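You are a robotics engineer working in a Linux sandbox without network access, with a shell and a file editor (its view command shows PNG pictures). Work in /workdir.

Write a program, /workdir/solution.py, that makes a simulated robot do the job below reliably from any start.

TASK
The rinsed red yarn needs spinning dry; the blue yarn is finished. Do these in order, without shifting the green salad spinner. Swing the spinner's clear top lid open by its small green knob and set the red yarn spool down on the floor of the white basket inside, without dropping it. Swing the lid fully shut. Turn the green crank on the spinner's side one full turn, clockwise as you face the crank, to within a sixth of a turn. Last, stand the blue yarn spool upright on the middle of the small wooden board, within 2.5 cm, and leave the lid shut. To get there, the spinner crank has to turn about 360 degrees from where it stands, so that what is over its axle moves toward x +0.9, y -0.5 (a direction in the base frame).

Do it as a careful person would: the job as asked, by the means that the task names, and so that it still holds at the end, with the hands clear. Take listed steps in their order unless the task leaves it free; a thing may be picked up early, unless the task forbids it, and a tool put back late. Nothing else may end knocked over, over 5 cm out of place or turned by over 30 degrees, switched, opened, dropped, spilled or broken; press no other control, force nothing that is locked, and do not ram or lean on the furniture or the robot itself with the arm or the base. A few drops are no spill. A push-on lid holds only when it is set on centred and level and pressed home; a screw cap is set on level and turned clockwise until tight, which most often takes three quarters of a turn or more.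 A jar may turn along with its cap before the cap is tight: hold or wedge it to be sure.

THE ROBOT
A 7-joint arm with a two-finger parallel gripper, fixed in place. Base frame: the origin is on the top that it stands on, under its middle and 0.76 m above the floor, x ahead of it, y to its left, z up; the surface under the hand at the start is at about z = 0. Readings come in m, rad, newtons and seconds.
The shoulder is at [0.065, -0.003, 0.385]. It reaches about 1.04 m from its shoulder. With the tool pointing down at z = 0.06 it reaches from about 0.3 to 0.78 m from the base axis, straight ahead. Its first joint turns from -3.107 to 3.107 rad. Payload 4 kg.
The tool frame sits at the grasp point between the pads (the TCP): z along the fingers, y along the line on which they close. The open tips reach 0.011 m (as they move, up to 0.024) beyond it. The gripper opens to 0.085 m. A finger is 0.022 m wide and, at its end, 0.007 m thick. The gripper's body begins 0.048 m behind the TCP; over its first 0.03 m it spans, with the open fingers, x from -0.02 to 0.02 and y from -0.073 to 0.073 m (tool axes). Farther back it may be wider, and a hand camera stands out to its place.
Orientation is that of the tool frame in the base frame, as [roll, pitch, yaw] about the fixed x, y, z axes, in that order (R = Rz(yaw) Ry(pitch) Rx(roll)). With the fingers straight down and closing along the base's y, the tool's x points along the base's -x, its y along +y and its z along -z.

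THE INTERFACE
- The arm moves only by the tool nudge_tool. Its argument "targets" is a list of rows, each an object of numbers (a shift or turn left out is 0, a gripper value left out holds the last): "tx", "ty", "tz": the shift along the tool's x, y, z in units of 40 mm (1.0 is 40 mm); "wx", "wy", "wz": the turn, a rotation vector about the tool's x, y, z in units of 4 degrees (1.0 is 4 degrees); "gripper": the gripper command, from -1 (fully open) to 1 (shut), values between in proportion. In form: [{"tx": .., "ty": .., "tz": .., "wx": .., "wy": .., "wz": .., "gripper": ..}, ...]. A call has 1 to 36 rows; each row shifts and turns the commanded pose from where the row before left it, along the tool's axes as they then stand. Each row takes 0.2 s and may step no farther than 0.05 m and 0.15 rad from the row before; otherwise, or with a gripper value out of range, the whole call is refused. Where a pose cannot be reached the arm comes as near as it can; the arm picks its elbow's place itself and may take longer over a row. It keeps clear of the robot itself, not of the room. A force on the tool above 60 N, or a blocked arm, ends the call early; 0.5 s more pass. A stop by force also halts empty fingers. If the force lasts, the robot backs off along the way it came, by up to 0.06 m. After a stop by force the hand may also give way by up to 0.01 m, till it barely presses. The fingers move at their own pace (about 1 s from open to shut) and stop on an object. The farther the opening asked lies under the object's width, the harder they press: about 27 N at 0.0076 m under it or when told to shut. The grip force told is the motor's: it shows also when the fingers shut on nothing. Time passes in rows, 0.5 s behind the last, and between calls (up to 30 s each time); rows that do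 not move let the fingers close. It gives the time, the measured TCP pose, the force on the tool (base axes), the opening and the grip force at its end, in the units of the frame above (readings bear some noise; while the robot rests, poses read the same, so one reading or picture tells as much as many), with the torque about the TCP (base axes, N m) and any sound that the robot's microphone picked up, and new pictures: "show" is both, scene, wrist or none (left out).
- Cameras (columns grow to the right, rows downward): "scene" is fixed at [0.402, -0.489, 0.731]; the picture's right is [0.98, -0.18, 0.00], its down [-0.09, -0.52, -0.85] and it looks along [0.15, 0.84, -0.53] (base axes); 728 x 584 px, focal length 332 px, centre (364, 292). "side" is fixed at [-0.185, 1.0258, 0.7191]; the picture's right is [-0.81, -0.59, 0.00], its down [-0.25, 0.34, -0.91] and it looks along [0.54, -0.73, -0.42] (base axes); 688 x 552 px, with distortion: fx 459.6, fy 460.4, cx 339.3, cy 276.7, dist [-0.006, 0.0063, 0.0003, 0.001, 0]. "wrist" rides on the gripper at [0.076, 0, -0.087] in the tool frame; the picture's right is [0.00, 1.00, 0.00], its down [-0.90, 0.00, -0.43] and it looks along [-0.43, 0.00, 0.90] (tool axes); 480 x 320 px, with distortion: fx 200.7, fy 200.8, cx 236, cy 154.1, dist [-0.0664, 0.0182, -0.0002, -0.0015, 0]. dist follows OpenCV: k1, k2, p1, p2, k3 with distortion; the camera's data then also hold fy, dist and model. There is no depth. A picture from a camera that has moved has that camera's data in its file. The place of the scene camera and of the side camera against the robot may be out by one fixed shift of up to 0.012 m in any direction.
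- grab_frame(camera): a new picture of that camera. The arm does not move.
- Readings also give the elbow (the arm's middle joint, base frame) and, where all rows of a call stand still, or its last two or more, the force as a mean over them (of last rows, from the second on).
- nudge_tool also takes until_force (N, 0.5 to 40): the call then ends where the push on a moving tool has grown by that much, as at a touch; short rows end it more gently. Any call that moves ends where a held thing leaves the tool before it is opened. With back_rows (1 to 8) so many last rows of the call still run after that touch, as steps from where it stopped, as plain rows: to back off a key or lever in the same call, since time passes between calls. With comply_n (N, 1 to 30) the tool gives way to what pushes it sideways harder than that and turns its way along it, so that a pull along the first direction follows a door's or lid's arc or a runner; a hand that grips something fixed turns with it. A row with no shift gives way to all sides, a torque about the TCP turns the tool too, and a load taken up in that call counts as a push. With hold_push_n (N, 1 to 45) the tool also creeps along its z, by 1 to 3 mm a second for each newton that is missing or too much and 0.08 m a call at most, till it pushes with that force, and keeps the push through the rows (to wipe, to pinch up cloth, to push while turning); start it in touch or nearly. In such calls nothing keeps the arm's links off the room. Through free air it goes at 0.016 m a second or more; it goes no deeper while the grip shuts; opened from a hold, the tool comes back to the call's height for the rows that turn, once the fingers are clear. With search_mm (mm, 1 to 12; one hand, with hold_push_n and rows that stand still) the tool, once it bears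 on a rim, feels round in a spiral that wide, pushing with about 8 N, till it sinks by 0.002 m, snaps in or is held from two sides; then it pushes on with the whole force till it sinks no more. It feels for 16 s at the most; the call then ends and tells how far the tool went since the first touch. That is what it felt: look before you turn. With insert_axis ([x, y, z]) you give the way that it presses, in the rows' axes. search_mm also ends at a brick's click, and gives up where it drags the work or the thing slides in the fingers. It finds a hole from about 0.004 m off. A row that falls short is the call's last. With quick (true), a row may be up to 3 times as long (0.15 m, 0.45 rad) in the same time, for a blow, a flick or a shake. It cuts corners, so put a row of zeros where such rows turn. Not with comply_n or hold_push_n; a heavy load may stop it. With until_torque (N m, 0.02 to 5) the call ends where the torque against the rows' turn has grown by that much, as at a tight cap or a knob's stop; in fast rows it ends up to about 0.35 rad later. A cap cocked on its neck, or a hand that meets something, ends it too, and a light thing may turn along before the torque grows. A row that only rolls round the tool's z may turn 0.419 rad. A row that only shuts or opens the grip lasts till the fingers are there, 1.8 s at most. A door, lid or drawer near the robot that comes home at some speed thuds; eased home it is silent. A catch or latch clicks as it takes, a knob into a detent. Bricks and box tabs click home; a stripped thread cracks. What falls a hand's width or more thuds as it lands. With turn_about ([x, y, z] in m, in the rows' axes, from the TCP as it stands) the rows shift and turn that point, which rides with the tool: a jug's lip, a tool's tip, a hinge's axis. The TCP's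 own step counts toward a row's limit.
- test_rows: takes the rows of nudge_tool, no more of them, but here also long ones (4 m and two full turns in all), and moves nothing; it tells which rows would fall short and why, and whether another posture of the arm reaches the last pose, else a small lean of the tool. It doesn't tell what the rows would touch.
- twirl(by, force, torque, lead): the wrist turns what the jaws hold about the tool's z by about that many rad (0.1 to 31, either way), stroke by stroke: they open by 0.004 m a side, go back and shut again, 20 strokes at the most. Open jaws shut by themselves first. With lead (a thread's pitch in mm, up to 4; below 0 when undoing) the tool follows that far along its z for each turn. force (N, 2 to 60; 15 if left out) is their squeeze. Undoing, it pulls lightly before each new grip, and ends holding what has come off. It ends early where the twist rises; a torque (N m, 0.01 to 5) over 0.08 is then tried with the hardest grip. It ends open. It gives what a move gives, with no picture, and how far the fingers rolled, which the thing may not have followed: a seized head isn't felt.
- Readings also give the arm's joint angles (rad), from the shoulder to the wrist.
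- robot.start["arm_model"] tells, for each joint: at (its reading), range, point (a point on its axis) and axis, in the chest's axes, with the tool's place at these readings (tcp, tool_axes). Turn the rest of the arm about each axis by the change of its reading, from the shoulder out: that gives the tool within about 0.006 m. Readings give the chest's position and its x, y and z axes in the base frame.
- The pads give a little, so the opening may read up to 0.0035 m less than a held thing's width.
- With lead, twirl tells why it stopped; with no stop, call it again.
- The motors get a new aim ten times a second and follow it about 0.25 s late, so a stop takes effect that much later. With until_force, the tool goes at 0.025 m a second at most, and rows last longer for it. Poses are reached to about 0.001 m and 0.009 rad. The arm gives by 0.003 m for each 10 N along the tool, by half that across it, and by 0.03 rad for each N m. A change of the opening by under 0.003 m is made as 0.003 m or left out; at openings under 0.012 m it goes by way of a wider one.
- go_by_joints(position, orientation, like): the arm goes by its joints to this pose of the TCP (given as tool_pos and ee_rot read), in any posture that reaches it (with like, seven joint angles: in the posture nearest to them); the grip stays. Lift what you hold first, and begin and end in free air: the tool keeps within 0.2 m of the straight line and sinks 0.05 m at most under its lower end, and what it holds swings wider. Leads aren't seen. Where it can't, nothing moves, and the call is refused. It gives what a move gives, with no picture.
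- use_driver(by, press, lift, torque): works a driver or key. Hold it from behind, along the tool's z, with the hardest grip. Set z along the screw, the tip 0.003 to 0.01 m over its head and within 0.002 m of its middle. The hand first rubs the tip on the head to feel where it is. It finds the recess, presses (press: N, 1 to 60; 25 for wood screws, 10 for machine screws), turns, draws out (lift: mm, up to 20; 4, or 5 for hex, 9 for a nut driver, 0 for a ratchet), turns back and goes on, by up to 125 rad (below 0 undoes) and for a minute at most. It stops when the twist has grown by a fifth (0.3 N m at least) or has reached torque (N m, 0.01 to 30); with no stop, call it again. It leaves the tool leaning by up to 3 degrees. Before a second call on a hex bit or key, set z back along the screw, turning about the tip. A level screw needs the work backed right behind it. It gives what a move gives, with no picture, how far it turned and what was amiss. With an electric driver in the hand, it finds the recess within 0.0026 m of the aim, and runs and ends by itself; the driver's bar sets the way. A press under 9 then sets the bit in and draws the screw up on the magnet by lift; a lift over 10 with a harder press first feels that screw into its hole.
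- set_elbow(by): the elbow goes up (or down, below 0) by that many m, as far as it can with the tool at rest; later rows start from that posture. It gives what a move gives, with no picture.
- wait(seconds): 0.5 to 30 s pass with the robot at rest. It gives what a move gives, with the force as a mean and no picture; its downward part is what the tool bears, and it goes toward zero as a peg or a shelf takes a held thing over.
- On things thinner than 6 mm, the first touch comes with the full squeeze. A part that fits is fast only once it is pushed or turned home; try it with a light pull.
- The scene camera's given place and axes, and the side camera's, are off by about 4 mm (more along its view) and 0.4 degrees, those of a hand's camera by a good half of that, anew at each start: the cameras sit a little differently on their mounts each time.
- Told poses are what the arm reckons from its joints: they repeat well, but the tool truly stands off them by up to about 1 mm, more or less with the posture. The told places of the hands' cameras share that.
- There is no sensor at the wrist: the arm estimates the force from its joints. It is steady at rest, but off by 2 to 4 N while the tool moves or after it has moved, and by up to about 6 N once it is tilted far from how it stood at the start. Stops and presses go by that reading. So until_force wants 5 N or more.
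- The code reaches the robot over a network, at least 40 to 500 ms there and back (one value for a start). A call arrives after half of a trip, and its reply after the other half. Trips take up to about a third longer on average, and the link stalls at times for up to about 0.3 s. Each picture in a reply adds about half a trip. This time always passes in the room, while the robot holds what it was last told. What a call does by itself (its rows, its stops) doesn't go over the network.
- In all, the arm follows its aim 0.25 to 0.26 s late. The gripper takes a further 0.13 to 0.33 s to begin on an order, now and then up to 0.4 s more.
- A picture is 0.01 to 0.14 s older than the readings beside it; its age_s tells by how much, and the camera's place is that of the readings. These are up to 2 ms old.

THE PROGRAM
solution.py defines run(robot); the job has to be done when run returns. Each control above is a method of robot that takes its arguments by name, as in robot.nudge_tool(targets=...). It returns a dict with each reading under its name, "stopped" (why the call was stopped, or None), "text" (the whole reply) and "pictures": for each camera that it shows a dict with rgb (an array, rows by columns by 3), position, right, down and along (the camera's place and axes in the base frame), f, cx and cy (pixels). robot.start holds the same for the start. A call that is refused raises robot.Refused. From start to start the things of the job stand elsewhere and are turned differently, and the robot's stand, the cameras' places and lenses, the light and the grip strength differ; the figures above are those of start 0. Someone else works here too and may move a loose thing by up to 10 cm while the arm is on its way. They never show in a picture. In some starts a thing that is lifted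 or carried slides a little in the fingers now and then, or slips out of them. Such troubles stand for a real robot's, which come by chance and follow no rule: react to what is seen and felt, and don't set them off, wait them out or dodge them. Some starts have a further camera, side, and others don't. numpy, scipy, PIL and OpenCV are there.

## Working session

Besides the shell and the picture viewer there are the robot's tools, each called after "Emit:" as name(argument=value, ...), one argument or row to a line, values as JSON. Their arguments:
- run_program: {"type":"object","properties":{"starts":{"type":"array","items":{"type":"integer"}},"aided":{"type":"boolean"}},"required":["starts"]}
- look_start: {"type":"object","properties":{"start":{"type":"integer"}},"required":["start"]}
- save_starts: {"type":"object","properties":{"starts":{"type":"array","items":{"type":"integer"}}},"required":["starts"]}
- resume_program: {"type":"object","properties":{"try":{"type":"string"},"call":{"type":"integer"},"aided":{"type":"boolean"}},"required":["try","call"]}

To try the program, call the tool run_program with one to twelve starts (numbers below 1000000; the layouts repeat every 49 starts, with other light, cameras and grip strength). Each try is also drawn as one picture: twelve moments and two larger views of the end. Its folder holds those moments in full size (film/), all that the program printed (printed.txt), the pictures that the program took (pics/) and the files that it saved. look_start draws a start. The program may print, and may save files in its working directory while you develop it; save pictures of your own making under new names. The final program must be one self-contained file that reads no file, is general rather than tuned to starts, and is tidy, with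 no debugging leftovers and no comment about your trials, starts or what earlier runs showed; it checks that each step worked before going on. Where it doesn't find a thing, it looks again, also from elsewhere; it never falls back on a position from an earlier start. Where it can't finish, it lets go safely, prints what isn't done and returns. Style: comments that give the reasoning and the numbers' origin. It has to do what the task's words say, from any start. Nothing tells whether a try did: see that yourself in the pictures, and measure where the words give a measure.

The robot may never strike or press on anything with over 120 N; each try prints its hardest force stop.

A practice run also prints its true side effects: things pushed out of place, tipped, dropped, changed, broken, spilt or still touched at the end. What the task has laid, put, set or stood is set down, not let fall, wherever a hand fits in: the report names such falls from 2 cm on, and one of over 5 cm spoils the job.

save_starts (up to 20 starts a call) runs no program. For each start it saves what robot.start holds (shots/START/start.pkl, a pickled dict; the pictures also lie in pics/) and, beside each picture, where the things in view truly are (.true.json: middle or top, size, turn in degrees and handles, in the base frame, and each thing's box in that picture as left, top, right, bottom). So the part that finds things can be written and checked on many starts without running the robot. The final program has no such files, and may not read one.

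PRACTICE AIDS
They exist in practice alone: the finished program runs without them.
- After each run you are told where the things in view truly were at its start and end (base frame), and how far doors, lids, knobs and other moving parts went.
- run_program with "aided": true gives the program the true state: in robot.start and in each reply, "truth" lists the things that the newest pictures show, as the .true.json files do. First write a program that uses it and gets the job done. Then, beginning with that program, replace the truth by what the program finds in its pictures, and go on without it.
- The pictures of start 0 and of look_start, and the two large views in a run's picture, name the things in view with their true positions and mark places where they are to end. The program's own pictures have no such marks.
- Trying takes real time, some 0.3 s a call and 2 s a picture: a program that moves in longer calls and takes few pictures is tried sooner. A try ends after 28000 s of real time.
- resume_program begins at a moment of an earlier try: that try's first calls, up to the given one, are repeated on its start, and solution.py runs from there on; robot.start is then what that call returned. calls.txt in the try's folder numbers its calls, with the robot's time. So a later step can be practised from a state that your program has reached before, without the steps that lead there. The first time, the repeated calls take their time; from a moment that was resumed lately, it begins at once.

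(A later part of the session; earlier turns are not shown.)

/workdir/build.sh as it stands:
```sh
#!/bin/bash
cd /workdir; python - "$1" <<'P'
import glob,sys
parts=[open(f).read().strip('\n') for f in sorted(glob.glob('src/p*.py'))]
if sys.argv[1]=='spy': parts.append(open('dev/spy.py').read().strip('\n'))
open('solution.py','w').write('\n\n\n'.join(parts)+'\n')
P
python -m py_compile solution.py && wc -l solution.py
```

```bash
cd /workdir && cat src/p5*.py src/p6*.py
```

```text
# --------------------------------------------------------------------------------------- seeing

# Each colour's hue, and how far off it a pixel no longer counts, in degrees.  The table and the
# basket are nearly grey: their chroma stays under FAINT (of 255), that of the things is above.
HUES = {"green": (102, 45), "wood": (34, 24), "red": (358, 20), "blue": (218, 24)}
FAINT = 18.0
# What a pixel shows that shows no part: the background, the arm, or it lies off the picture.
BACKGROUND, ARM, NOWHERE = -1, -2, -3


def sample(image, pixels, order):
    return map_coordinates(image, [pixels[..., 1], pixels[..., 0]], order=order, cval=NOWHERE)


def shape(name, pose, lid, crank):
    """The convex parts of a thing, each with its colour and its corners in the base frame."""
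    if name == "board":
        corner = 0.012
        middles = box(*((corner - half, half - corner) for half in BOARD_HALF), (0, BOARD_TOP))
        parts = {"board": ("wood", pose, (middles[:, None] + ring(corner, 0, 8)).reshape(-1, 3))}
    elif name == "spinner":
        parts = {
            "bowl": ("green", pose, np.vstack([ring(0.109, 0.0145), ring(0.1264, 0.106)])),
            "wall": ("white", pose, cylinder(WALL_RADIUS, 0.106, RIM_HEIGHT)),
            "hinge": ("green", pose, box((-0.03, 0.03), (0.127, 0.141), (0.201, 0.249))),
            "gear": ("green", pose, box((0.12, 0.14), (-0.024, 0.024), (0.072, 0.112))),
            "knob": ("green", pose @ knob_pose(lid), cylinder(KNOB_RADIUS, -KNOB_LENGTH, 0)),
            "handle": ("green", pose @ handle_pose(crank),
                       cylinder(HANDLE_RADIUS, -HANDLE_LENGTH, 0))}
    else:
        flange = cylinder(SPOOL_RADIUS, SPOOL_HALF - FLANGE, SPOOL_HALF)
        yarn = cylinder(YARN_RADIUS, FLANGE - SPOOL_HALF, SPOOL_HALF - FLANGE)
        parts = {"top": ("wood", pose, flange), "foot": ("wood", pose, -flange),
                 "yarn": (name.split()[0], pose, yarn)}
    return {part: (colour, place(at, corners)) for part, (colour, at, corners) in parts.items()}


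class View:
    """A picture with its camera, and the spheres of the arm as it stood."""

    BALL = box(*[(-1, 0.001, 1)] * 3) / norm(box(*[(-1, 0.001, 1)] * 3))[:, None]
    COMPASS = ring(1, 0, 8)[:, :2].T

    def __init__(self, camera, picture, spheres):
        self.camera, self.picture = camera, picture
        self.told = self.pose = camera_pose(picture)
        self.arm = spheres[:, None, :3] + spheres[:, None, 3:] * self.BALL
        rgb = cv2.GaussianBlur(picture["rgb"].astype(np.float32), (0, 0), 0.6)
        hue, chroma = cv2.cvtColor(rgb, cv2.COLOR_RGB2HSV)[..., 0], np.ptp(rgb, axis=2)
        self.strength = {
            colour: chroma * np.clip(2 - 2 * abs((hue - own + 180) % 360 - 180) / width, 0, 1)
            for colour, (own, width) in HUES.items()}
        # The table's darkest channel stays under 60, and the basket is twice as bright or more.
        self.strength["white"] = FAINT * (rgb.min(2) / 60).clip(0, 2)
        # Where even the darkest channel is nearly full, no colour has room to show.
        self.glare = np.float32(rgb.min(2) > 255 - 2 * FAINT)

    def project(self, points):
        picture, p = self.picture, local(self.pose, points)
        x, y = np.moveaxis(p[..., :2] / np.maximum(p[..., 2:], 0.005), -1, 0).clip(-5, 5)
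        k1, k2, p1, p2, k3 = picture.get("dist", np.zeros(5))
        r2 = np.minimum(x * x + y * y, 4)           # the lens model holds only near the picture
        scale = 1 + r2 * (k1 + r2 * (k2 + r2 * k3)) + 2 * (p1 * y + p2 * x)
        fx, fy = picture["f"], picture.get("fy", picture["f"])
        return np.stack([picture["cx"] + fx * (x * scale + p2 * r2),
                         picture["cy"] + fy * (y * scale + p1 * r2)], -1)

    def shows(self, colour, pixels):
        """From 0 to 1, how surely these pixels have the colour."""
        return np.clip(sample(self.strength[colour], pixels, 0) / FAINT - 1, 0, 1)

    def contrast(self, colour, corners):
        """The share of a part's outline that has the colour inside and not outside."""
        pixels = self.project(corners)
        rim = np.take_along_axis(pixels, (pixels @ self.COMPASS).argmax(-2)[..., None], -2)
        middle = rim.mean(-2, keepdims=True)
        rim = np.concatenate([rim, (rim + np.roll(rim, 1, -2)) / 2], -2) - middle
        # Big parts are probed 0.018 from their outline, small ones by a third of their size.
        step = min(0.3, 0.018 / norm(corners - corners.mean(-2, keepdims=True)).max()) * rim
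        return (self.shows(colour, middle + rim - step)
                * (1 - self.shows(colour, middle + rim + step))).mean(-1)

    def paint(self, parts):
        """The number of the part that each pixel should show."""
        canvas = np.full(self.picture["rgb"].shape[:2], BACKGROUND, np.float32)
        bodies = [*enumerate(corners for _, corners in parts), *((ARM, ball) for ball in self.arm)]
        for number, corners in sorted(bodies, key=lambda b: -norm(b[1] - origin(self.pose)).max()):
            if local(self.pose, corners)[:, 2].min() > 0.005:
                hull = cv2.convexHull(self.project(corners).round().astype(np.int32))
                cv2.fillConvexPoly(canvas, hull, number)
        return canvas

    def veiled(self, points, spinner, lid):
        """Which points are seen through the lid or the basket's wall; both may wash out colours."""
        def crossing(pose):
            p = local(pose @ slide(Z, RIM_HEIGHT), np.vstack([origin(self.pose), points]))
            share = p[0, 2] / (p[0, 2] - p[1:, 2:])
            return np.where(p[0, 2] * p[1:, 2] < 0, norm(p[0] + share * (p[1:] - p[0])), np.inf)

        in_basket = from_cylinder(local(spinner, points), BASKET_RADIUS, 0, RIM_HEIGHT) < 0
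        return ((crossing(spinner @ swing(HINGE, lid)) < WALL_RADIUS)
                | in_basket & (crossing(spinner) > BASKET_RADIUS))

    def edges(self, parts, count, reach, spinner, lid):
        """For each of the first parts, the edges within reach (pixels) of its free outline.

        Gives the outline's points as weights of the corners, their normals, where along each the
        edge lies, and how many points of the outline should have been seen.
        """
        canvas, found = self.paint(parts), []
        for number, (colour, corners) in enumerate(parts[:count]):
            pixels = self.project(corners)
            hull = cv2.convexHull(pixels.astype(np.float32), returnPoints=False)[:, 0]
            sides = pixels[np.roll(hull, -1)] - pixels[hull]
            ends = np.cumsum(norm(sides) + 1e-6)
            along = np.linspace(0, ends[-1], int(np.clip(ends[-1] / 3, 12, 80)), endpoint=False)
            k = np.searchsorted(ends, along)
            left = ((ends[k] - along) / (norm(sides[k]) + 1e-6))[:, None]
            own = np.eye(len(corners))
            weights = left * own[hull[k]] + (1 - left) * own[np.roll(hull, -1)[k]]
            normals = sides[k, ::-1] * [1, -1] / (norm(sides[k])[:, None] + 1e-6)
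            outline = self.project(weights @ corners)

            def across(image, offsets, order):
                return sample(image, outline[:, None] + offsets[:, None] * normals[:, None], order)

            inner, outer = across(canvas, np.array([-2, 3]), 0).T
            alike = [n for n, (other, _) in enumerate(parts) if other == colour]
            free = (inner == number) & ~np.isin(outer, alike + [ARM, NOWHERE]) & (colour in HUES)
            offsets = np.arange(-reach - 2, reach + 2.1, 0.5)
            f = across(self.strength.get(colour, canvas), offsets, 1)
            # The steepest fall of the colour, placed between the samples by a parabola.
            fall = f[:, 2:-6] + f[:, 3:-5] - f[:, 5:-3] - f[:, 6:-2]
            row, peak = np.arange(len(f)), fall[:, 1:-1].argmax(1) + 1
            before, top, after = (fall[row, peak + i] for i in (-1, 0, 1))
            shifted = (after - before) / np.maximum(4 * top - 2 * before - 2 * after, 1e-6)
            good = (free & (top >= np.maximum(before, after)) & (f.min(1) >= 0)
                    & (f[row, peak] > FAINT) & (f[row, peak + 8] < 0.5 * f[row, peak]))
            at = (outline * normals).sum(1) + offsets[4] + 0.5 * (peak + shifted)
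            glaring = across(self.glare, np.array([-2]), 0)[:, 0] > 0
            due = good | free & ~glaring & ~self.veiled(weights @ corners, spinner, lid)
            found.append((weights[good], normals[good], at[good], due.sum()))
        return found
Sighting = namedtuple("Sighting", "pose lid crank errors met due close")
# Points of an outline lie 3 pixels apart; fewer than so many may meet an edge by chance.
FEW = 15


def confirmed(sighting):
    """Whether enough of the outlines has met an edge.

    Hinge and gear are often seen through the basket or against the bowl, and a spool's foot is a
    sliver, so these are not asked for.  Yarn is soft-edged and may glare.
    """
    met, due = sighting.met, sighting.due
    shares = {"bowl": 0.45, "knob": 0.5, "handle": 0.5, "board": 0.6, "top": 0.4, "yarn": 0.3}
    asked = [part for part in met if part in shares]
    return (all(met[part] >= shares[part] * due[part] - 3 for part in asked)
            and sum(met[part] for part in asked) >= max(FEW, 0.55 * sum(due[p] for p in asked)))


def correct(views, errors):
    """Puts each view's camera off its told pose by that camera's shift and rotation vector."""
    for view in views:
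        view.pose = view.told @ twist(errors[view.camera])


class Eyes:
    """Keeps the world's things where the pictures show them."""

    # How far a guess may be off: by shifts and turns in the thing's axes, and at lid and crank.
    UNKNOWN = np.array([0.03, 0.03, 0.03, 0, 0, 0.1, 0, 0.04])
    FLAT = np.array([0.005, 0.005, 0, 0, 0, 0.03, 0.02, 0.04])
    UPRIGHT = np.array([0.005, 0.005, 0, 0, 0, 0, 0, 0])
    LYING = np.array([0, 0.005, 0.005, 0.1, 0, 0, 0, 0])
    IN_HAND = np.array([0.005, 0.005, 0.005, 0.1, 0.1, 0, 0, 0])
    # How far the cameras sit off their told poses, by the robot's description.
    WRIST_OFF, FIXED_OFF = np.repeat([0.0025, 0.25 * DEG], 3), np.repeat([0.01, 0.4 * DEG], 3)
    # The spinner calibrates the fixed cameras only near itself; elsewhere they may be 3 px off.
    FIXED_AIM = np.array([0, 0, 0, 0.3, 0.3, 0]) * DEG
    # That error is shared by all their points of a loose thing, so eight of those count as one.
    FIXED_WEIGHT = 8 ** -0.5

    def __init__(self, world, hand):
        self.world, self.hand = world, hand
        pictures = hand.robot.start["pictures"]
        self.errors = {camera: np.zeros(6) for camera in pictures}
        self.mount = np.linalg.inv(hand.pose) @ camera_pose(pictures["wrist"])

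    def views(self, pictures):
        spheres = self.world.arm.spheres(self.hand.q, self.hand.opening)
        return [View(camera, picture, spheres) for camera, picture in pictures.items()]

    def look(self, *cameras):
        return self.views(self.hand.pictures(*(cameras or self.errors)))

    def fit(self, name, views, guess, spread, calibrating=False):
        """Moves a thing and the cameras until the thing's outlines lie on the edges.

        The guess is its pose with the angles of lid and crank.  The sighting also tells for each
        part how many points of the outline have met an edge, of how many that should be in sight,
        and how many of all these the wrist camera has given.
        """
        world, (pose, lid, crank) = self.world, guess
        others = [part for other, at in world.things.items() if other != name
                  for part in shape(other, at, world.lid, world.crank).values()]
        wrist, fixed = ((self.WRIST_OFF, self.FIXED_OFF) if calibrating
                        else (np.zeros(6), self.FIXED_AIM * (name != "spinner")))
        spread = np.concatenate([spread] + [wrist if c == "wrist" else fixed for c in self.errors])
        first = np.concatenate([np.zeros(8), *self.errors.values()])
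        likeliest, scales = first * (not calibrating), np.diag(spread)[:, spread > 0]
        trust = [1 if name == "spinner" or view.camera == "wrist" else self.FIXED_WEIGHT
                 for view in views]

        def state(x):
            x = likeliest + scales @ x
            errors = dict(zip(self.errors, x[8:].reshape(-1, 6)))
            correct(views, errors)
            return pose @ twist(x[:6]), lid + x[6], crank + x[7], errors

        def misses(x):
            parts = shape(name, *state(x)[:3]).values()
            return [[(view.project(weights @ corners) * normals).sum(1) - at
                     for (_, corners), (weights, normals, at, _) in zip(parts, found)]
                    for view, found in zip(views, edges)]

        def residuals(x):
            # Edges are good to about half a pixel; Cauchy's loss lets go of those of other things.
            scaled = [np.concatenate(view) / 0.5 for view in misses(x)]
            return np.concatenate([x] + [weight * np.sign(miss) * np.sqrt(np.log1p(miss ** 2))
                                         for weight, miss in zip(trust, scaled)])

        x = np.linalg.pinv(scales) @ (first - likeliest)
        # A loose thing last seen from afar may be 0.02 off, which is 20 pixels from close by.
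        spinner, farthest = (pose, ()) if name == "spinner" else (world.spinner, (20,))
        for reach in (*farthest, 8, 4, 2.5, 2.5):
            parts = shape(name, *state(x)[:3])
            edges = [view.edges([*parts.values(), *others], len(parts), reach, spinner, lid)
                     for view in views]
            x = least_squares(residuals, x, max_nfev=12).x
        met = np.array([[(abs(miss) < 1.5).sum() for miss in view] for view in misses(x)])
        due = np.sum([[part[3] for part in found] for found in edges], 0)
        return Sighting(*state(x), dict(zip(parts, met.sum(0))), dict(zip(parts, due)),
                        met[[view.camera == "wrist" for view in views]].sum())

    def search(self, name, views, middle, radius):
        """The likeliest pose of a thing at rest within the radius, from its colours alone."""
        world = self.world
        correct(views, self.errors)

        def pose(x, y, z, yaw, tipped):
            if "spinner" in world.things:
                return world.resting(name, x, y, yaw, tipped > 0)
            return shift(np.stack([x, y, z], -1)) @ turn(Z, yaw)

        def contrast(columns, *wanted):
            parts = shape(name, pose(*columns)[:, 0], world.lid, world.crank)
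            return np.array([[view.contrast(*parts[part]) for view in views]
                             for part in wanted or parts])

        def together(*columns):
            # The logarithm asks for each part, so that a flange alone does not make a spool.
            wanted = ("bowl", "wall") if name == "spinner" else ()
            return -np.log(0.2 + contrast(columns, *wanted).sum(1)).sum(0)

        def sharply(*columns):
            return -(contrast(columns, "bowl", "hinge", "knob", "handle") ** 2).sum((0, 1))

        # Until the spinner is found, the table may be at any height at which the arm can work.
        heights = (world.table,) * 2 if "spinner" in world.things else (-0.4, 0.5)
        low = np.array([*middle[:2] - radius, heights[0], -np.pi, -1])
        high = np.array([*middle[:2] + radius, heights[1], np.pi, 1 if "spool" in name else -1])
        choice, _ = search(together, low, high, int(40000 * radius), (0.3, 0.3, 0.3, 3, 0))
        if name == "spinner":
            # Bowl and wall give the place to within 0.06; the small parts then give the turn.
            slack = np.array([0.06, 0.06, 0.06, 7, 0])
            choice, _ = search(sharply, np.maximum(low, choice - slack),
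                               np.minimum(high, choice + slack), 20000)
        return pose(*choice[:, None])[0]

    def angles(self, views):
        """The likeliest angles of lid and crank; one that is hidden stays as it is believed."""
        world, steps = self.world, np.linspace(-1, 1, 181)
        lid, crank = (0.5 + steps / 2) * 95 * DEG, world.crank + steps * np.pi
        parts = shape("spinner", world.spinner, lid, crank)

        def likeliest(part, angles, believed):
            score = sum(view.contrast(*parts[part]) ** 2 for view in views)
            return angles[(score - 0.1 * abs(angles - believed)).argmax()]

        return likeliest("knob", lid, world.lid), likeliest("handle", crank, world.crank)

    def guesses(self, name, views):
        world = self.world
        if name in world.things:
            pose = world.settled(name, world.things[name])
            yield pose, world.lid, world.crank
            if name == "spinner":
                yield pose, *self.angles(views)
            yield self.search(name, views, origin(pose), 0.2), world.lid, world.crank
        yield self.search(name, views, np.zeros(3), 1.1), world.lid, world.crank

    def accept(self, name, sighting):
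        if confirmed(sighting):
            self.world.things[name] = sighting.pose
            self.world.lid, self.world.crank = sighting.lid, sighting.crank
        return confirmed(sighting)

    def find(self, name, views, slack=0):
        """Brings a thing's pose up to date; tells whether the views confirm it.

        Unless the wrist camera has seen it, a change by less than slack is taken for noise.
        """
        for number, guess in enumerate(self.guesses(name, views)):
            lying = guess[0][2, 2] < 0.5
            spread = self.FLAT if "spool" not in name else self.LYING if lying else self.UPRIGHT
            sighting = self.fit(name, views, guess, spread)
            as_before = number == 0 and name in self.world.things
            if as_before and sighting.close < FEW and near(guess[0], sighting.pose, slack, 0.1):
                sighting = sighting._replace(pose=guess[0])
            # The spools differ only by their yarn, so one at a new place has to show some of it.
            doubtful = "spool" in name and not as_before and sighting.met["yarn"] < FEW / 2
            if not doubtful and self.accept(name, sighting):
                return True
            if as_before and sum(sighting.due.values()) < FEW:
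                break                   # its place is out of sight, so nothing says it has moved
        return False

    def calibrate(self, views):
        """Fits the spinner and, by it, how the cameras really sit; tells whether that worked."""
        world = self.world
        pose = (world.spinner if "spinner" in world.things
                else self.search("spinner", views, np.zeros(3), 1.1))
        sighting = self.fit("spinner", views, (pose, 0, world.crank), self.UNKNOWN, True)
        if confirmed(sighting):
            self.errors = sighting.errors
        return self.accept("spinner", sighting)
```

```bash
cd /workdir && sed -n 160,235p src/p2_plan.py; cat dev/sum.py; python -c "
for s in (106039,758798,104649,91548,400003,400020,400011,400029): print(s,s%49)"
```

```text
        return {**marks, "lid": origin(self.spinner @ knob_pose(self.lid))}

    def differs(self, layout):
        """Whether anything has moved by more than the pictures' noise could explain."""
        return any(norm(point - layout.get(name, np.inf)) > 0.015
                   for name, point in self.layout().items())

    def resting(self, name, x, y, yaw, lying):
        """Poses of a thing at rest at these places; a spool may be in the basket or on a board."""
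        points = np.stack([x, y, self.table + 0 * x], -1)
        if "spool" in name:
            on_board = self.distances(points + 0.005 * Z, self.lid, self.crank).get("board", 1) < 0
            in_basket = norm(points - origin(self.spinner)) < BASKET_RADIUS
            points[..., 2] += (np.where(in_basket, BASKET_FLOOR, BOARD_TOP * on_board)
                               + np.where(lying, SPOOL_RADIUS, SPOOL_HALF))
        return shift(points) @ turn(Z, yaw) @ turn(Y, lying * 90 * DEG)

    def settled(self, name, pose):
        """The pose at rest that is nearest to the given one."""
        lying = abs(pose[2:3, 2]) < 0.7
        heading = pose[:, 2 if lying[0] else 0]
        return self.resting(name, *pose[:2, 3:], np.arctan2(heading[1], heading[0]), lying)[0]

    def distances(self, points, lid, crank):
        """Signed distances of points (N x M x 3) from each thing and each part of the spinner."""
        found = {}
        for name, pose in self.things.items():
            p = local(pose, points)
            if name == "board":
                found[name] = from_box(p, *((-h, h) for h in BOARD_HALF), (0, BOARD_TOP))
            elif name != "spinner":
                found[name] = from_cylinder(p, SPOOL_RADIUS, -SPOOL_HALF, SPOOL_HALF)
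            else:
                on_lid, on_handle = local(swing(HINGE, lid), p), local(handle_pose(crank), p)
                found.update(
                    table=p[..., 2],
                    bowl=np.maximum(from_cylinder(p, WALL_RADIUS, 0, RIM_HEIGHT),
                                    -from_cylinder(p, BASKET_RADIUS, BASKET_FLOOR, 1)),
                    mat=from_box(p, (-0.135, 0.135), (-0.135, 0.135), (0, 0.012)),
                    hinge=from_box(p, (-0.03, 0.03), (0.12, 0.141), (0.2, LID_TOP)),
                    gear=from_box(p, (0.11, 0.141), (-0.025, 0.025), (0.072, 0.114)),
                    lid=from_cylinder(on_lid, WALL_RADIUS, RIM_HEIGHT, LID_TOP),
                    knob=from_cylinder(on_lid - KNOB_END, KNOB_RADIUS, -KNOB_LENGTH, 0),
                    crank=from_box(on_handle, (-0.077, 0.01), (-0.012, 0.012), (-0.077, -0.063)),
                    handle=from_cylinder(on_handle, HANDLE_RADIUS, -HANDLE_LENGTH, 0))
        return found

    def gaps(self, q, lid, crank, held, opening=FULL_OPENING, skip=None):
        """The room that each thing leaves to the links, and to the hand with what it holds."""
        spheres = self.arm.spheres(q, opening)
        if held is not None:
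            rims = np.vstack([ring(SPOOL_RADIUS - 0.006, z, 8) for z in (-0.039, 0, 0.039)])
            rims = np.insert(place(self.arm.pose(q) @ held, rims), 3, 0.007, -1)
            spheres = np.concatenate([spheres, rims], 1)
        points, radii, links = spheres[..., :3], spheres[0, :, 3], len(Arm.LINKS)
        found = {**self.distances(points, lid, crank), **self.arm.from_mount(points)}
        found.pop(skip, None)
        found["column"][:, :links] = 1          # the links grow out of it
        room = np.stack(list(found.values()), 1) - radii
        return room[..., :links].min(-1), room[..., links:].min(-1)

    def cost(self, q, berth=0.007, lid=None, crank=None, held=None, **state):
        """Cost of postures (ways x steps x 7); it rises within berth of things and near limits."""
        cost = tightness(np.minimum(q - self.arm.LOW, self.arm.HIGH - q) / 0.1)
        # Only ways within the limits are worth the test for collisions; the others rank behind.
        good = np.broadcast_to((cost < BLOCKED).all(-1, keepdims=True), cost.shape)
        if good.any():
            lid = np.broadcast_to(self.lid if lid is None else lid, cost.shape)[good]
            crank = np.broadcast_to(self.crank if crank is None else crank, cost.shape)[good]
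            if held is not None:
                held = np.broadcast_to(held, cost.shape + (4, 4))[good]
            links, hand = self.gaps(q[good], lid, crank, held, **state)
            # The real elbow may be 0.02 from the model's, so the links keep farther off.
            cost[good] += tightness(hand / berth) + 3 * tightness(links / (berth + 0.007))
        return np.where(good, cost, cost + 5 * BLOCKED)

import sys,glob,re
for d in sorted(sum([glob.glob(f'/workdir/runs/{a}_*') for a in sys.argv[1:]],[])):
    L=open(d+'/log.txt').read().split('\n')
    sp=[l for l in L if l.startswith('   fit spinner OK')]
    cal=[l for l in sp if 'scene' in l]
    f=lambda l:re.search(r'\[.*?\] yaw \S+',l).group(0)
    F=max(max(abs(float(x)) for x in m.split(',')) for m in re.findall(r' F \[(.*?)\]','\n'.join(L)))
    print(d.split('/')[-1],f(cal[-1]),'->',f(sp[-1]),'NO:',{n:sum(l.startswith(f'   fit {n} NO') for l in L) for n in ('spinner','board','red spool','blue spool')},'maxF',F,'refused',sum('REFUSED' in l for l in L),'elb',max(re.findall(r'elb (\S+)','\n'.join(L))),'lookouts',sum('lookouts' in l for l in L),L[-2][:8])
106039 3
758798 33
104649 34
91548 16
400003 16
400020 33
400011 24
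400029 42
```

Emit:
run_program(
  starts=[106039,758798,104649,91548,490006,490023,490032,490011],
)

```text
start 106039: the program ran to its end; ended at 429 s after 189 calls; force stops 0; side effects: none; picture: runs/024_start106039/film.png
truly, at the start (base frame, m): spinner lid middle [0.354, -0.113, 0.246], turned to -0.0 degrees (shut 0.0, open 95.0); yarn spool middle [0.505, 0.184, 0.045], turned 156.0 degrees; spinner basket top [0.351, -0.112, 0.119], turned 84.0 degrees; spinner crank middle [0.369, 0.061, 0.045], turned to -0.0 degrees (shut 0.0, open 360.0); yarn spool middle [0.692, 0.109, 0.045], turned 75.0 degrees; breakfast board middle [0.66, 0.44, 0.006], turned 89.0 degrees; spinner basket middle [0.351, -0.112, 0.146], turned to -0.0 degrees (shut 0.0, open 360.0)
truly, at the end (base frame, m): spinner lid middle [0.356, -0.114, 0.246], turned to -0.0 degrees (shut 0.0, open 95.0); yarn spool middle [0.356, -0.116, 0.164], turned 96.0 degrees; spinner basket top [0.353, -0.114, 0.119], turned 91.0 degrees; spinner crank middle [0.373, 0.06, 0.045], turned to 361.2 degrees (shut 0.0, open 360.0); yarn spool middle [0.661, 0.442, 0.057], turned 176.0 degrees; breakfast board middle [0.66, 0.44, 0.006], turned 89.0 degrees
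truly, parts that move: spinner lid turns from 0 (shut) to 95 (open) degrees: -0 at the start, -0 to 92.1 on the way, -0 at the end; spinner crank turns from 0 (shut) to 360 (open) degrees: -0 at the start, -0 to 361.2 on the way, 361.2 at the end; spinner basket turns from 0 (shut) to 360 (open) degrees: -0 at the start, -0 to 0.4 on the way, 0.4 at the end; spinner basket turns from 0 (shut) to 360 (open) degrees: 0 at the start, 0 to 0 on the way, 0 at the end; spinner basket turns from 0 (shut) to 360 (open) degrees: 0.4 at the start, 0.4 to 1.4 on the way, 1.4 at the end; spinner basket turns from 0 (shut) to 360 (open) degrees: 355.5 at the start, 355.3 to 1081.1 on the way, 1081.1 at the end; spinner basket turns from 0 (shut) to 360 (open) degrees: 355.3 at the start, 355.3 to 1081.1 on the way, 1081.1 at the end; spinner basket turns from 0 (shut) to 360 (open) degrees: 1446.6 at the start, 1446.6 to 1798.9 on the way, 1798.9 at the end
All done.

start 758798: the program ran to its end; ended at 430 s after 194 calls; force stops 0; side effects: none; picture: runs/024_start758798/film.png
truly, at the start (base frame, m): spinner lid middle [0.308, 0.203, 0.246], turned to -0.0 degrees (shut 0.0, open 95.0); yarn spool middle [0.607, 0.091, 0.045], turned 42.0 degrees; spinner basket top [0.306, 0.202, 0.119], turned 106.0 degrees; spinner crank middle [0.258, 0.37, 0.045], turned to -0.0 degrees (shut 0.0, open 360.0); yarn spool middle [0.531, -0.146, 0.045], turned -151.0 degrees; breakfast board middle [0.826, 0.078, 0.006], turned 96.0 degrees
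truly, at the end (base frame, m): spinner lid middle [0.306, 0.202, 0.246], turned to -0.0 degrees (shut 0.0, open 95.0); yarn spool middle [0.3, 0.205, 0.164], turned 112.0 degrees; spinner basket top [0.304, 0.201, 0.119], turned 114.0 degrees; spinner crank middle [0.256, 0.369, 0.045], turned to 361.3 degrees (shut 0.0, open 360.0); yarn spool middle [0.827, 0.077, 0.057], turned -38.0 degrees; breakfast board middle [0.826, 0.078, 0.006], turned 96.0 degrees
truly, parts that move: spinner lid turns from 0 (shut) to 95 (open) degrees: -0 at the start, -0 to 92.1 on the way, -0 at the end; spinner crank turns from 0 (shut) to 360 (open) degrees: -0 at the start, -0.3 to 361.3 on the way, 361.3 at the end; spinner basket turns from 0 (shut) to 360 (open) degrees: -0 at the start, -0 to -0 on the way, -0 at the end; spinner basket turns from 0 (shut) to 360 (open) degrees: -0 at the start, -2 to 354.3 on the way, 352.5 at the end; spinner basket turns from 0 (shut) to 360 (open) degrees: -0.2 at the start, -0.2 to 2167.9 on the way, 2167.9 at the end; spinner basket turns from 0 (shut) to 360 (open) degrees: 706 at the start, 706 to 1437.1 on the way, 1437.1 at the end; spinner basket turns from 0 (shut) to 360 (open) degrees: 2167.9 at the start, 2167.9 to 2167.9 on the way, 2167.9 at the end
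All done.

start 104649: the program ran to its end; ended at 376 s after 195 calls; force stops 0; side effects: none; picture: runs/024_start104649/film.png
truly, at the start (base frame, m): spinner lid middle [0.458, 0.031, 0.246], turned to -0.0 degrees (shut 0.0, open 95.0); yarn spool middle [0.695, 0.13, 0.045], turned -17.0 degrees; spinner basket top [0.457, 0.034, 0.119], turned 17.0 degrees; spinner crank middle [0.624, 0.085, 0.045], turned to -0.0 degrees (shut 0.0, open 360.0); yarn spool middle [0.749, -0.169, 0.045], turned 163.0 degrees; breakfast board middle [0.715, 0.28, 0.006], turned 178.0 degrees
truly, at the end (base frame, m): spinner lid middle [0.459, 0.03, 0.246], turned to -0.0 degrees (shut 0.0, open 95.0); yarn spool middle [0.459, 0.033, 0.164], turned -2.0 degrees; spinner crank middle [0.625, 0.084, 0.045], turned to 360.2 degrees (shut 0.0, open 360.0); yarn spool middle [0.717, 0.284, 0.057], turned -139.0 degrees; breakfast board middle [0.715, 0.28, 0.006], turned 178.0 degrees; spinner basket middle [0.458, 0.033, 0.146], turned to 2161.0 degrees (shut 0.0, open 360.0); salad spinner middle [0.459, 0.036, 0.125], turned 17.0 degrees
truly, parts that move: spinner lid turns from 0 (shut) to 95 (open) degrees: -0 at the start, -0 to 91.7 on the way, -0 at the end; spinner crank turns from 0 (shut) to 360 (open) degrees: -0 at the start, -0 to 360.2 on the way, 360.2 at the end; spinner basket turns from 0 (shut) to 360 (open) degrees: -0 at the start, -0 to -0 on the way, 0 at the end; spinner basket turns from 0 (shut) to 360 (open) degrees: 0 at the start, 0 to 0 on the way, 0 at the end; spinner basket turns from 0 (shut) to 360 (open) degrees: 0 at the start, 0 to 2161.3 on the way, 2161 at the end; spinner basket turns from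 0 (shut) to 360 (open) degrees: 364.5 at the start, 364.3 to 364.5 on the way, 364.3 at the end; spinner basket turns from 0 (shut) to 360 (open) degrees: 1061 at the start, 1055.1 to 1426.6 on the way, 1426.6 at the end
All done.

start 91548: the program ran to its end; ended at 385 s after 194 calls; force stops 0; side effects: none; picture: runs/024_start91548/film.png
truly, at the start (base frame, m): spinner lid middle [0.53, 0.163, 0.246], turned to -0.0 degrees (shut 0.0, open 95.0); yarn spool middle [0.815, 0.195, 0.045], turned 60.0 degrees; spinner basket top [0.528, 0.161, 0.119], turned 131.0 degrees; spinner crank middle [0.412, 0.292, 0.045], turned to -0.0 degrees (shut 0.0, open 360.0); yarn spool middle [0.794, -0.131, 0.045], turned 60.0 degrees; breakfast board middle [0.891, 0.035, 0.006], turned 42.0 degrees
truly, at the end (base frame, m): spinner lid middle [0.528, 0.162, 0.246], turned to -0.0 degrees (shut 0.0, open 95.0); yarn spool middle [0.532, 0.14, 0.164], turned 3.0 degrees; spinner crank middle [0.413, 0.292, 0.045], turned to 362.0 degrees (shut 0.0, open 360.0); yarn spool middle [0.892, 0.035, 0.057], turned 32.0 degrees; breakfast board middle [0.891, 0.035, 0.006], turned 42.0 degrees; spinner basket middle [0.526, 0.16, 0.146], turned to 2172.0 degrees (shut 0.0, open 360.0); salad spinner middle [0.523, 0.16, 0.125], turned 131.0 degrees
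truly, parts that move: spinner lid turns from 0 (shut) to 95 (open) degrees: -0 at the start, -0 to 91.3 on the way, -0 at the end; spinner crank turns from 0 (shut) to 360 (open) degrees: -0 at the start, -0.3 to 362 on the way, 362 at the end; spinner basket turns from 0 (shut) to 360 (open) degrees: -0 at the start, -0 to 2.1 on the way, 2.1 at the end; spinner basket turns from 0 (shut) to 360 (open) degrees: -0 at the start, -0 to 2172 on the way, 2172 at the end; spinner basket turns from 0 (shut) to 360 (open) degrees: 2.1 at the start, -1.6 to 2.1 on the way, -1.6 at the end; spinner basket turns from 0 (shut) to 360 (open) degrees: 351.9 at the start, 351.9 to 352.6 on the way, 352.6 at the end; spinner basket turns from 0 (shut) to 360 (open) degrees: 1087.4 at the start, 1087.4 to 1433.4 on the way, 1433.4 at the end
All done.

start 490006: the program ran to its end; ended at 798 s after 356 calls; force stops 0; side effects: none; picture: runs/024_start490006/film.png
truly, at the start (base frame, m): spinner lid middle [0.615, 0.221, 0.546], turned to -0.0 degrees (shut 0.0, open 95.0); yarn spool middle [0.659, 0.02, 0.345], turned 114.0 degrees; spinner crank middle [0.789, 0.234, 0.345], turned to -0.0 degrees (shut 0.0, open 360.0); yarn spool middle [0.374, -0.01, 0.345], turned -178.0 degrees; breakfast board middle [0.851, -0.227, 0.306], turned -9.0 degrees; spinner basket middle [0.615, 0.224, 0.446], turned to -0.0 degrees (shut 0.0, open 360.0); salad spinner middle [0.617, 0.227, 0.425], turned 3.0 degrees
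truly, at the end (base frame, m): spinner lid middle [0.615, 0.223, 0.546], turned to -0.0 degrees (shut 0.0, open 95.0); yarn spool middle [0.633, 0.23, 0.464], turned 82.0 degrees; spinner crank middle [0.789, 0.236, 0.345], turned to 357.3 degrees (shut 0.0, open 360.0); yarn spool middle [0.852, -0.228, 0.357], turned 96.0 degrees; breakfast board middle [0.851, -0.227, 0.306], turned -9.0 degrees
truly, parts that move: spinner lid turns from 0 (shut) to 95 (open) degrees: -0 at the start, -0 to 92.8 on the way, -0 at the end; spinner crank turns from 0 (shut) to 360 (open) degrees: -0 at the start, -0 to 357.3 on the way, 357.3 at the end; spinner basket turns from 0 (shut) to 360 (open) degrees: -0 at the start, -0 to 2144.1 on the way, 2144.1 at the end; spinner basket turns from 0 (shut) to 360 (open) degrees: -0 at the start, -0 to 792.3 on the way, 792.3 at the end; spinner basket turns from 0 (shut) to 360 (open) degrees: 0 at the start, 0 to 0 on the way, 0 at the end; spinner basket turns from 0 (shut) to 360 (open) degrees: 145.2 at the start, 143.8 to 1747.9 on the way, 1747.9 at the end; spinner basket turns from 0 (shut) to 360 (open) degrees: 957.5 at the start, 957.3 to 1668.2 on the way, 1668.2 at the end; spinner basket turns from 0 (shut) to 360 (open) degrees: 1770.6 at the start, 1770.5 to 2144.1 on the way, 2144.1 at the end
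Trying to turn the crank: the arm has no room to turn the crank.
All done.

start 490023: the program ran to its end; ended at 472 s after 213 calls; force stops 0; side effects: none; picture: runs/024_start490023/film.png
truly, at the start (base frame, m): spinner lid middle [0.341, 0.129, 0.246], turned to -0.0 degrees (shut 0.0, open 95.0); yarn spool middle [0.654, 0.002, 0.045], turned -1.0 degrees; spinner basket top [0.34, 0.127, 0.119], turned 154.0 degrees; spinner crank middle [0.183, 0.202, 0.045], turned to -0.0 degrees (shut 0.0, open 360.0); yarn spool middle [0.521, -0.241, 0.045], turned -129.0 degrees; breakfast board middle [0.89, -0.008, 0.006], turned -136.0 degrees; spinner basket middle [0.34, 0.127, 0.146], turned to -0.0 degrees (shut 0.0, open 360.0)
truly, at the end (base frame, m): spinner lid middle [0.345, 0.128, 0.246], turned to -0.0 degrees (shut 0.0, open 95.0); yarn spool middle [0.346, 0.134, 0.164], turned 34.0 degrees; spinner crank middle [0.19, 0.208, 0.045], turned to 351.9 degrees (shut 0.0, open 360.0); yarn spool middle [0.89, -0.009, 0.057], turned -162.0 degrees; breakfast board middle [0.89, -0.008, 0.006], turned -136.0 degrees
truly, parts that move: spinner lid turns from 0 (shut) to 95 (open) degrees: -0 at the start, -0 to 92 on the way, -0 at the end; spinner crank turns from 0 (shut) to 360 (open) degrees: -0 at the start, -0 to 351.9 on the way, 351.9 at the end; spinner basket turns from 0 (shut) to 360 (open) degrees: -0 at the start, -0 to -0 on the way, 0 at the end; spinner basket turns from 0 (shut) to 360 (open) degrees: 0 at the start, 0 to 2111.1 on the way, 2111.1 at the end; spinner basket turns from 0 (shut) to 360 (open) degrees: 0 at the start, 0 to 0.2 on the way, 0.2 at the end; spinner basket turns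 from 0 (shut) to 360 (open) degrees: 0.2 at the start, 0.2 to 0.2 on the way, 0.2 at the end; spinner basket turns from 0 (shut) to 360 (open) degrees: 310.7 at the start, 310.4 to 310.9 on the way, 310.4 at the end; spinner basket turns from 0 (shut) to 360 (open) degrees: 655.2 at the start, 655.2 to 1831.1 on the way, 1831.1 at the end
All done.

start 490032: the program ran to its end; ended at 429 s after 218 calls; force stops 0; side effects: none; picture: runs/024_start490032/film.png
truly, at the start (base frame, m): spinner lid middle [0.317, 0.216, 0.246], turned to -0.0 degrees (shut 0.0, open 95.0); yarn spool middle [0.63, 0.452, 0.045], turned 90.0 degrees; spinner crank middle [0.149, 0.265, 0.045], turned to -0.0 degrees (shut 0.0, open 360.0); yarn spool middle [0.675, 0.047, 0.045], turned 61.0 degrees; breakfast board middle [0.72, 0.297, 0.006], turned -132.0 degrees
truly, at the end (base frame, m): spinner lid middle [0.318, 0.218, 0.246], turned to -0.0 degrees (shut 0.0, open 95.0); yarn spool middle [0.305, 0.239, 0.164], turned 132.0 degrees; spinner crank middle [0.151, 0.27, 0.045], turned to 354.0 degrees (shut 0.0, open 360.0); yarn spool middle [0.721, 0.299, 0.057], turned 24.0 degrees; breakfast board middle [0.72, 0.297, 0.006], turned -132.0 degrees; spinner basket middle [0.317, 0.215, 0.146], turned to 2124.2 degrees (shut 0.0, open 360.0); salad spinner middle [0.313, 0.214, 0.125], turned 160.0 degrees
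truly, parts that move: spinner lid turns from 0 (shut) to 95 (open) degrees: -0 at the start, -0 to 92.4 on the way, -0 at the end; spinner crank turns from 0 (shut) to 360 (open) degrees: -0 at the start, -0 to 354.2 on the way, 354 at the end; spinner basket turns from 0 (shut) to 360 (open) degrees: -0 at the start, -0 to -0 on the way, -0 at the end; spinner basket turns from 0 (shut) to 360 (open) degrees: -0 at the start, -0.1 to 2124.2 on the way, 2124.2 at the end; spinner basket turns from 0 (shut) to 360 (open) degrees: -0 at the start, -0.1 to -0 on the way, -0.1 at the end; spinner basket turns from 0 (shut) to 360 (open) degrees: 283.3 at the start, 283.3 to 283.5 on the way, 283.4 at the end; spinner basket turns from 0 (shut) to 360 (open) degrees: 621.7 at the start, 621.7 to 623 on the way, 623 at the end; spinner basket turns from 0 (shut) to 360 (open) degrees: 888 at the start, 878.5 to 888 on the way, 878.5 at the end
All done.

start 490011: the program ran to its end; ended at 406 s after 195 calls; force stops 0; side effects: none; picture: runs/024_start490011/film.png
truly, at the start (base frame, m): spinner lid middle [0.44, 0.081, 0.246], turned to -0.0 degrees (shut 0.0, open 95.0); yarn spool middle [0.504, 0.34, 0.045], turned -156.0 degrees; spinner basket top [0.441, 0.083, 0.119], turned -29.0 degrees; spinner crank middle [0.593, -0.002, 0.045], turned to -0.0 degrees (shut 0.0, open 360.0); yarn spool middle [0.805, 0.11, 0.045], turned -25.0 degrees; breakfast board middle [0.695, 0.531, 0.006], turned 106.0 degrees
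truly, at the end (base frame, m): spinner lid middle [0.442, 0.081, 0.246], turned to -0.0 degrees (shut 0.0, open 95.0); yarn spool middle [0.443, 0.087, 0.164], turned 25.0 degrees; spinner basket top [0.444, 0.083, 0.119], turned -31.0 degrees; spinner crank middle [0.594, -0.005, 0.045], turned to 359.9 degrees (shut 0.0, open 360.0); yarn spool middle [0.694, 0.534, 0.057], turned -32.0 degrees; breakfast board middle [0.695, 0.531, 0.006], turned 106.0 degrees
truly, parts that move: spinner lid turns from 0 (shut) to 95 (open) degrees: -0 at the start, -0 to 92.8 on the way, -0 at the end; spinner crank turns from 0 (shut) to 360 (open) degrees: -0 at the start, -0.1 to 359.9 on the way, 359.9 at the end; spinner basket turns from 0 (shut) to 360 (open) degrees: -0 at the start, -0 to -0 on the way, -0 at the end; spinner basket turns from 0 (shut) to 360 (open) degrees: -0 at the start, -0.6 to -0 on the way, -0.6 at the end; spinner basket turns from 0 (shut) to 360 (open) degrees: -0.6 at the start, -0.6 to 2159.6 on the way, 2159.6 at the end; spinner basket turns from 0 (shut) to 360 (open) degrees: -0.6 at the start, -0.6 to 1 on the way, 1 at the end; spinner basket turns from 0 (shut) to 360 (open) degrees: 354.9 at the start, 350.9 to 687.2 on the way, 686.5 at the end; spinner basket turns from 0 (shut) to 360 (open) degrees: 1063.3 at the start, 1062.2 to 1063.7 on the way, 1062.2 at the end
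All done.
```

```bash
cd /workdir && python dev/sum.py 024; cat dev/mkinject.py; ls dev; cat dev/inject.py 2>/dev/null
```

```text
024_start104649 [ 0.4588  0.0317 -0.0013] yaw 17.0 -> [ 0.4594  0.0312 -0.0013] yaw 17.0 NO: {'spinner': 0, 'board': 0, 'red spool': 0, 'blue spool': 0} maxF 6.7 refused 0 elb 0.007 lookouts 0 cpu 65.6
024_start106039 [ 0.3542 -0.113  -0.0011] yaw 83.6 -> [ 0.3561 -0.114  -0.0011] yaw 83.5 NO: {'spinner': 2, 'board': 0, 'red spool': 0, 'blue spool': 1} maxF 14.5 refused 0 elb 0.008 lookouts 0 cpu 68.7
024_start490006 [0.6134 0.2241 0.2992] yaw 3.3 -> [0.6137 0.2259 0.2992] yaw 2.3 NO: {'spinner': 0, 'board': 0, 'red spool': 0, 'blue spool': 0} maxF 8.8 refused 1 elb 0.007 lookouts 0 cpu 204.
024_start490011 [ 0.4399  0.083  -0.0005] yaw -29.2 -> [ 0.4426  0.083  -0.0005] yaw -30.1 NO: {'spinner': 0, 'board': 0, 'red spool': 0, 'blue spool': 0} maxF 4.8 refused 0 elb 0.009 lookouts 0 cpu 66.2
024_start490023 [0.3394 0.1264 0.    ] yaw 154.3 -> [0.3427 0.1246 0.    ] yaw 149.2 NO: {'spinner': 0, 'board': 0, 'red spool': 0, 'blue spool': 0} maxF 7.2 refused 0 elb 0.041 lookouts 0 cpu 72.6
024_start490032 [ 0.3171  0.2132 -0.0004] yaw 162.8 -> [ 0.3176  0.2151 -0.0004] yaw 160.1 NO: {'spinner': 1, 'board': 0, 'red spool': 0, 'blue spool': 0} maxF 5.9 refused 0 elb 0.019 lookouts 0 cpu 75.3
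024_start758798 [ 0.305   0.2032 -0.0006] yaw 106.1 -> [ 0.3029  0.2022 -0.0006] yaw 106.1 NO: {'spinner': 0, 'board': 0, 'red spool': 0, 'blue spool': 0} maxF 7.5 refused 0 elb 0.013 lookouts 0 cpu 66.8
024_start91548 [ 0.5261  0.1617 -0.0001] yaw 131.5 -> [ 0.5247  0.1604 -0.0001] yaw 131.8 NO: {'spinner': 0, 'board': 0, 'red spool': 0, 'blue spool': 0} maxF 8.0 refused 0 elb 0.013 lookouts 0 cpu 71.6
import sys,json,pickle,subprocess
S=eval(sys.argv[1]); out={}
for s,todo in S.items():
    d=pickle.load(open(f'/workdir/shots/{s}/start.pkl','rb')); out[json.dumps(list(map(float,d['tool_pos'])))]=todo
subprocess.run(['/workdir/build.sh','spy'])
open('/workdir/solution.py','a').write('\n\n'+open('/workdir/dev/inject.py').read().replace('@SCEN@',json.dumps(out)))
aided1.py
base0.py
crop.py
dims.npy
e1.py
e2.py
e3.py
e4.py
fit0.py
fit1.py
inject.py
lib.py
mkinject.py
overlay.py
overlay2.py
par.sh
probe1.py
probe_start
replay.py
spy.py
sum.py
sum_reach.py
survey_only.py
t_cal.py
t_col.py
t_diag.py
t_find.py
t_gap.py
t_hand.py
t_link.py
t_loose.py
t_null.py
t_plan0.py
t_plan1.py
t_plate.py
t_reach.py
t_replay.py
t_seq.py
t_seq2.py
t_six.py
t_static.py
t_view.py
import os,json
SCEN=json.loads('''@SCEN@''')
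_init=Job.__init__
def __init__(self,robot):
    _init(self,robot); self.todo=[]
    key=min(SCEN,key=lambda k:norm(np.array(json.loads(k))-robot.start['tool_pos'])); self.todo=list(SCEN[key]) if norm(np.array(json.loads(key))-robot.start['tool_pos'])<1e-3 else []; log('SCENARIO',self.todo)
    go=self.hand.go; job=self
    def newgo(arm,postures,goal):
        name=job.carried and job.carried.split()[0]
        def drop():
            log('INJECT drop',name); job.hand.grip(0.075); job.hand.grip(0)
        if name and 'drop0 '+name in job.todo:
            job.todo.remove('drop0 '+name); drop(); return False
        if name and 'drop1 '+name in job.todo:
            job.todo.remove('drop1 '+name); q=postures[0]+0.25*(postures[1]-postures[0]); go(arm,np.array([postures[0],q]),arm.pose(q)); drop(); return False
        if name and 'drop2 '+name in job.todo:
            job.todo.remove('drop2 '+name); go(arm,postures,goal); drop(); return False
        return go(arm,postures,goal)
    self.hand.go=newgo
    follow=self.hand.follow
    def newfollow(poses,step,*a,**k):
        name=job.carried and job.carried.split()[0]
        if name and step==0.002 and 'drop3 '+name in job.todo:
            job.todo.remove('drop3 '+name); log('INJECT drop',name); job.hand.grip(0.085); follow([back(job.hand.pose,0.06)],0.01); job.hand.grip(0); return False
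        return follow(poses,step,*a,**k)
    self.hand.follow=newfollow
Job.__init__=__init__
_approach=Job.approach
def approach(self,make_plan,landmark):
    w=self.world; key='move '+landmark.split()[0]
    if key in self.todo:
        self.todo.remove(key)
        for _ in range(200):
            d=0.1*ring(1,0,360)[RANDOM.integers(360)]; p=origin(w.things[landmark])+d
            if all(norm((p-origin(t))[:2])>(0.26 if n=='spinner' else 0.13) for n,t in w.things.items() if n!=landmark) and norm(p[:2])<0.8: break
        log('INJECT move',landmark,d); w.things[landmark]=shift(d)@w.things[landmark]
    key='slide '+(self.carried or 'x').split()[0]
    if key in self.todo:
        self.todo.remove(key); log('INJECT slide'); w.held=shift([0.004,0,-0.008])@turn(Y,8*DEG)@w.held
    return _approach(self,make_plan,landmark)
Job.approach=approach
```

View /workdir/runs/024_start490006/film.png

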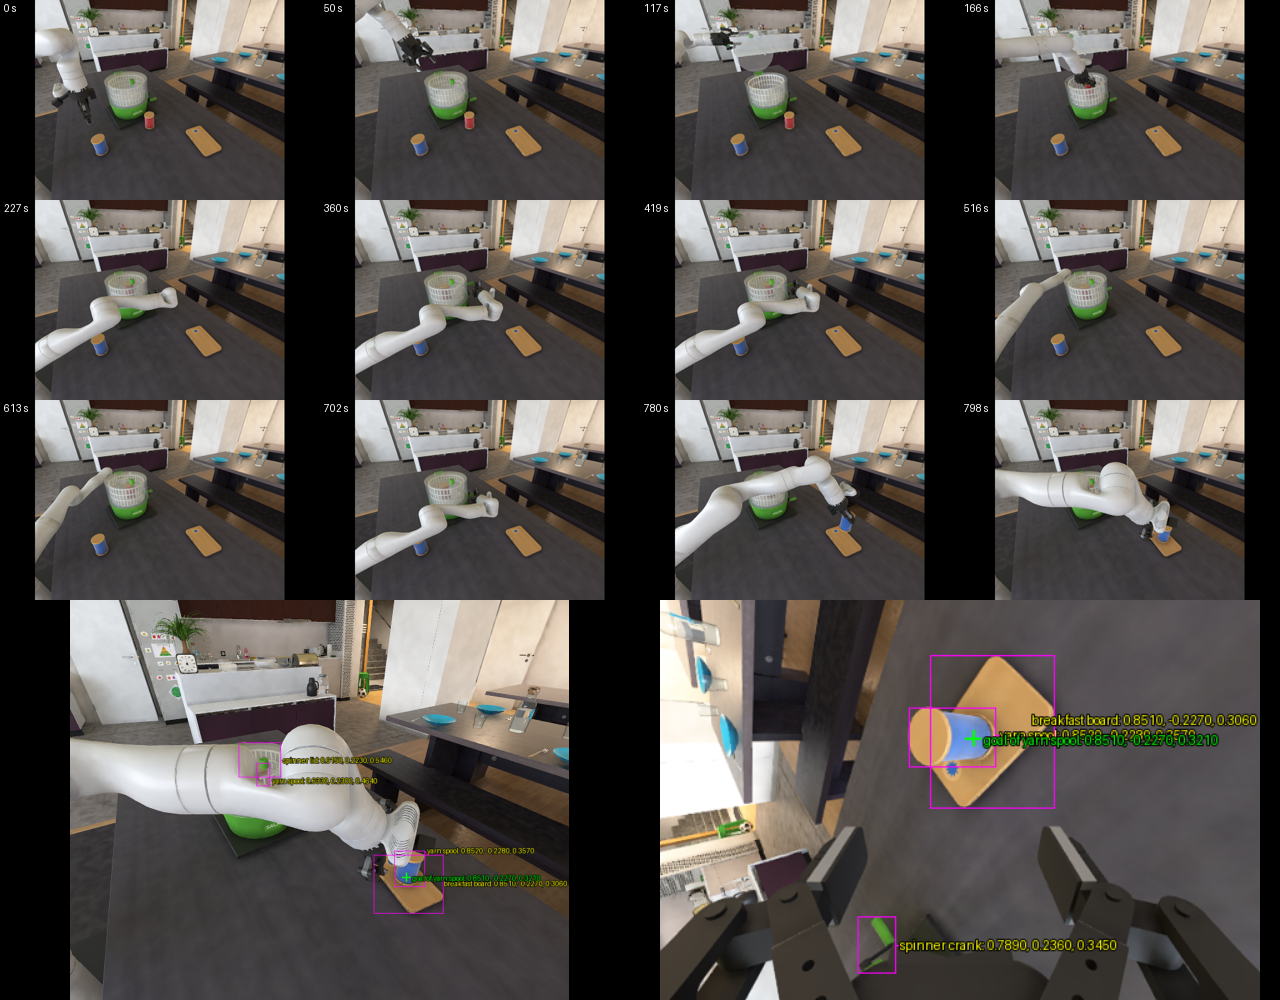

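```bash
cd /workdir && mkdir -p old/v7 && cp src/*.py old/v7/ && python dev/mkinject.py "{34:['drop3 red','move board'], 3:['slide red','slide blue','move blue'], 12:['drop1 red','drop3 blue'], 20:['move spinner','move red','drop0 blue']}"
```

```text
1462 solution.py
```

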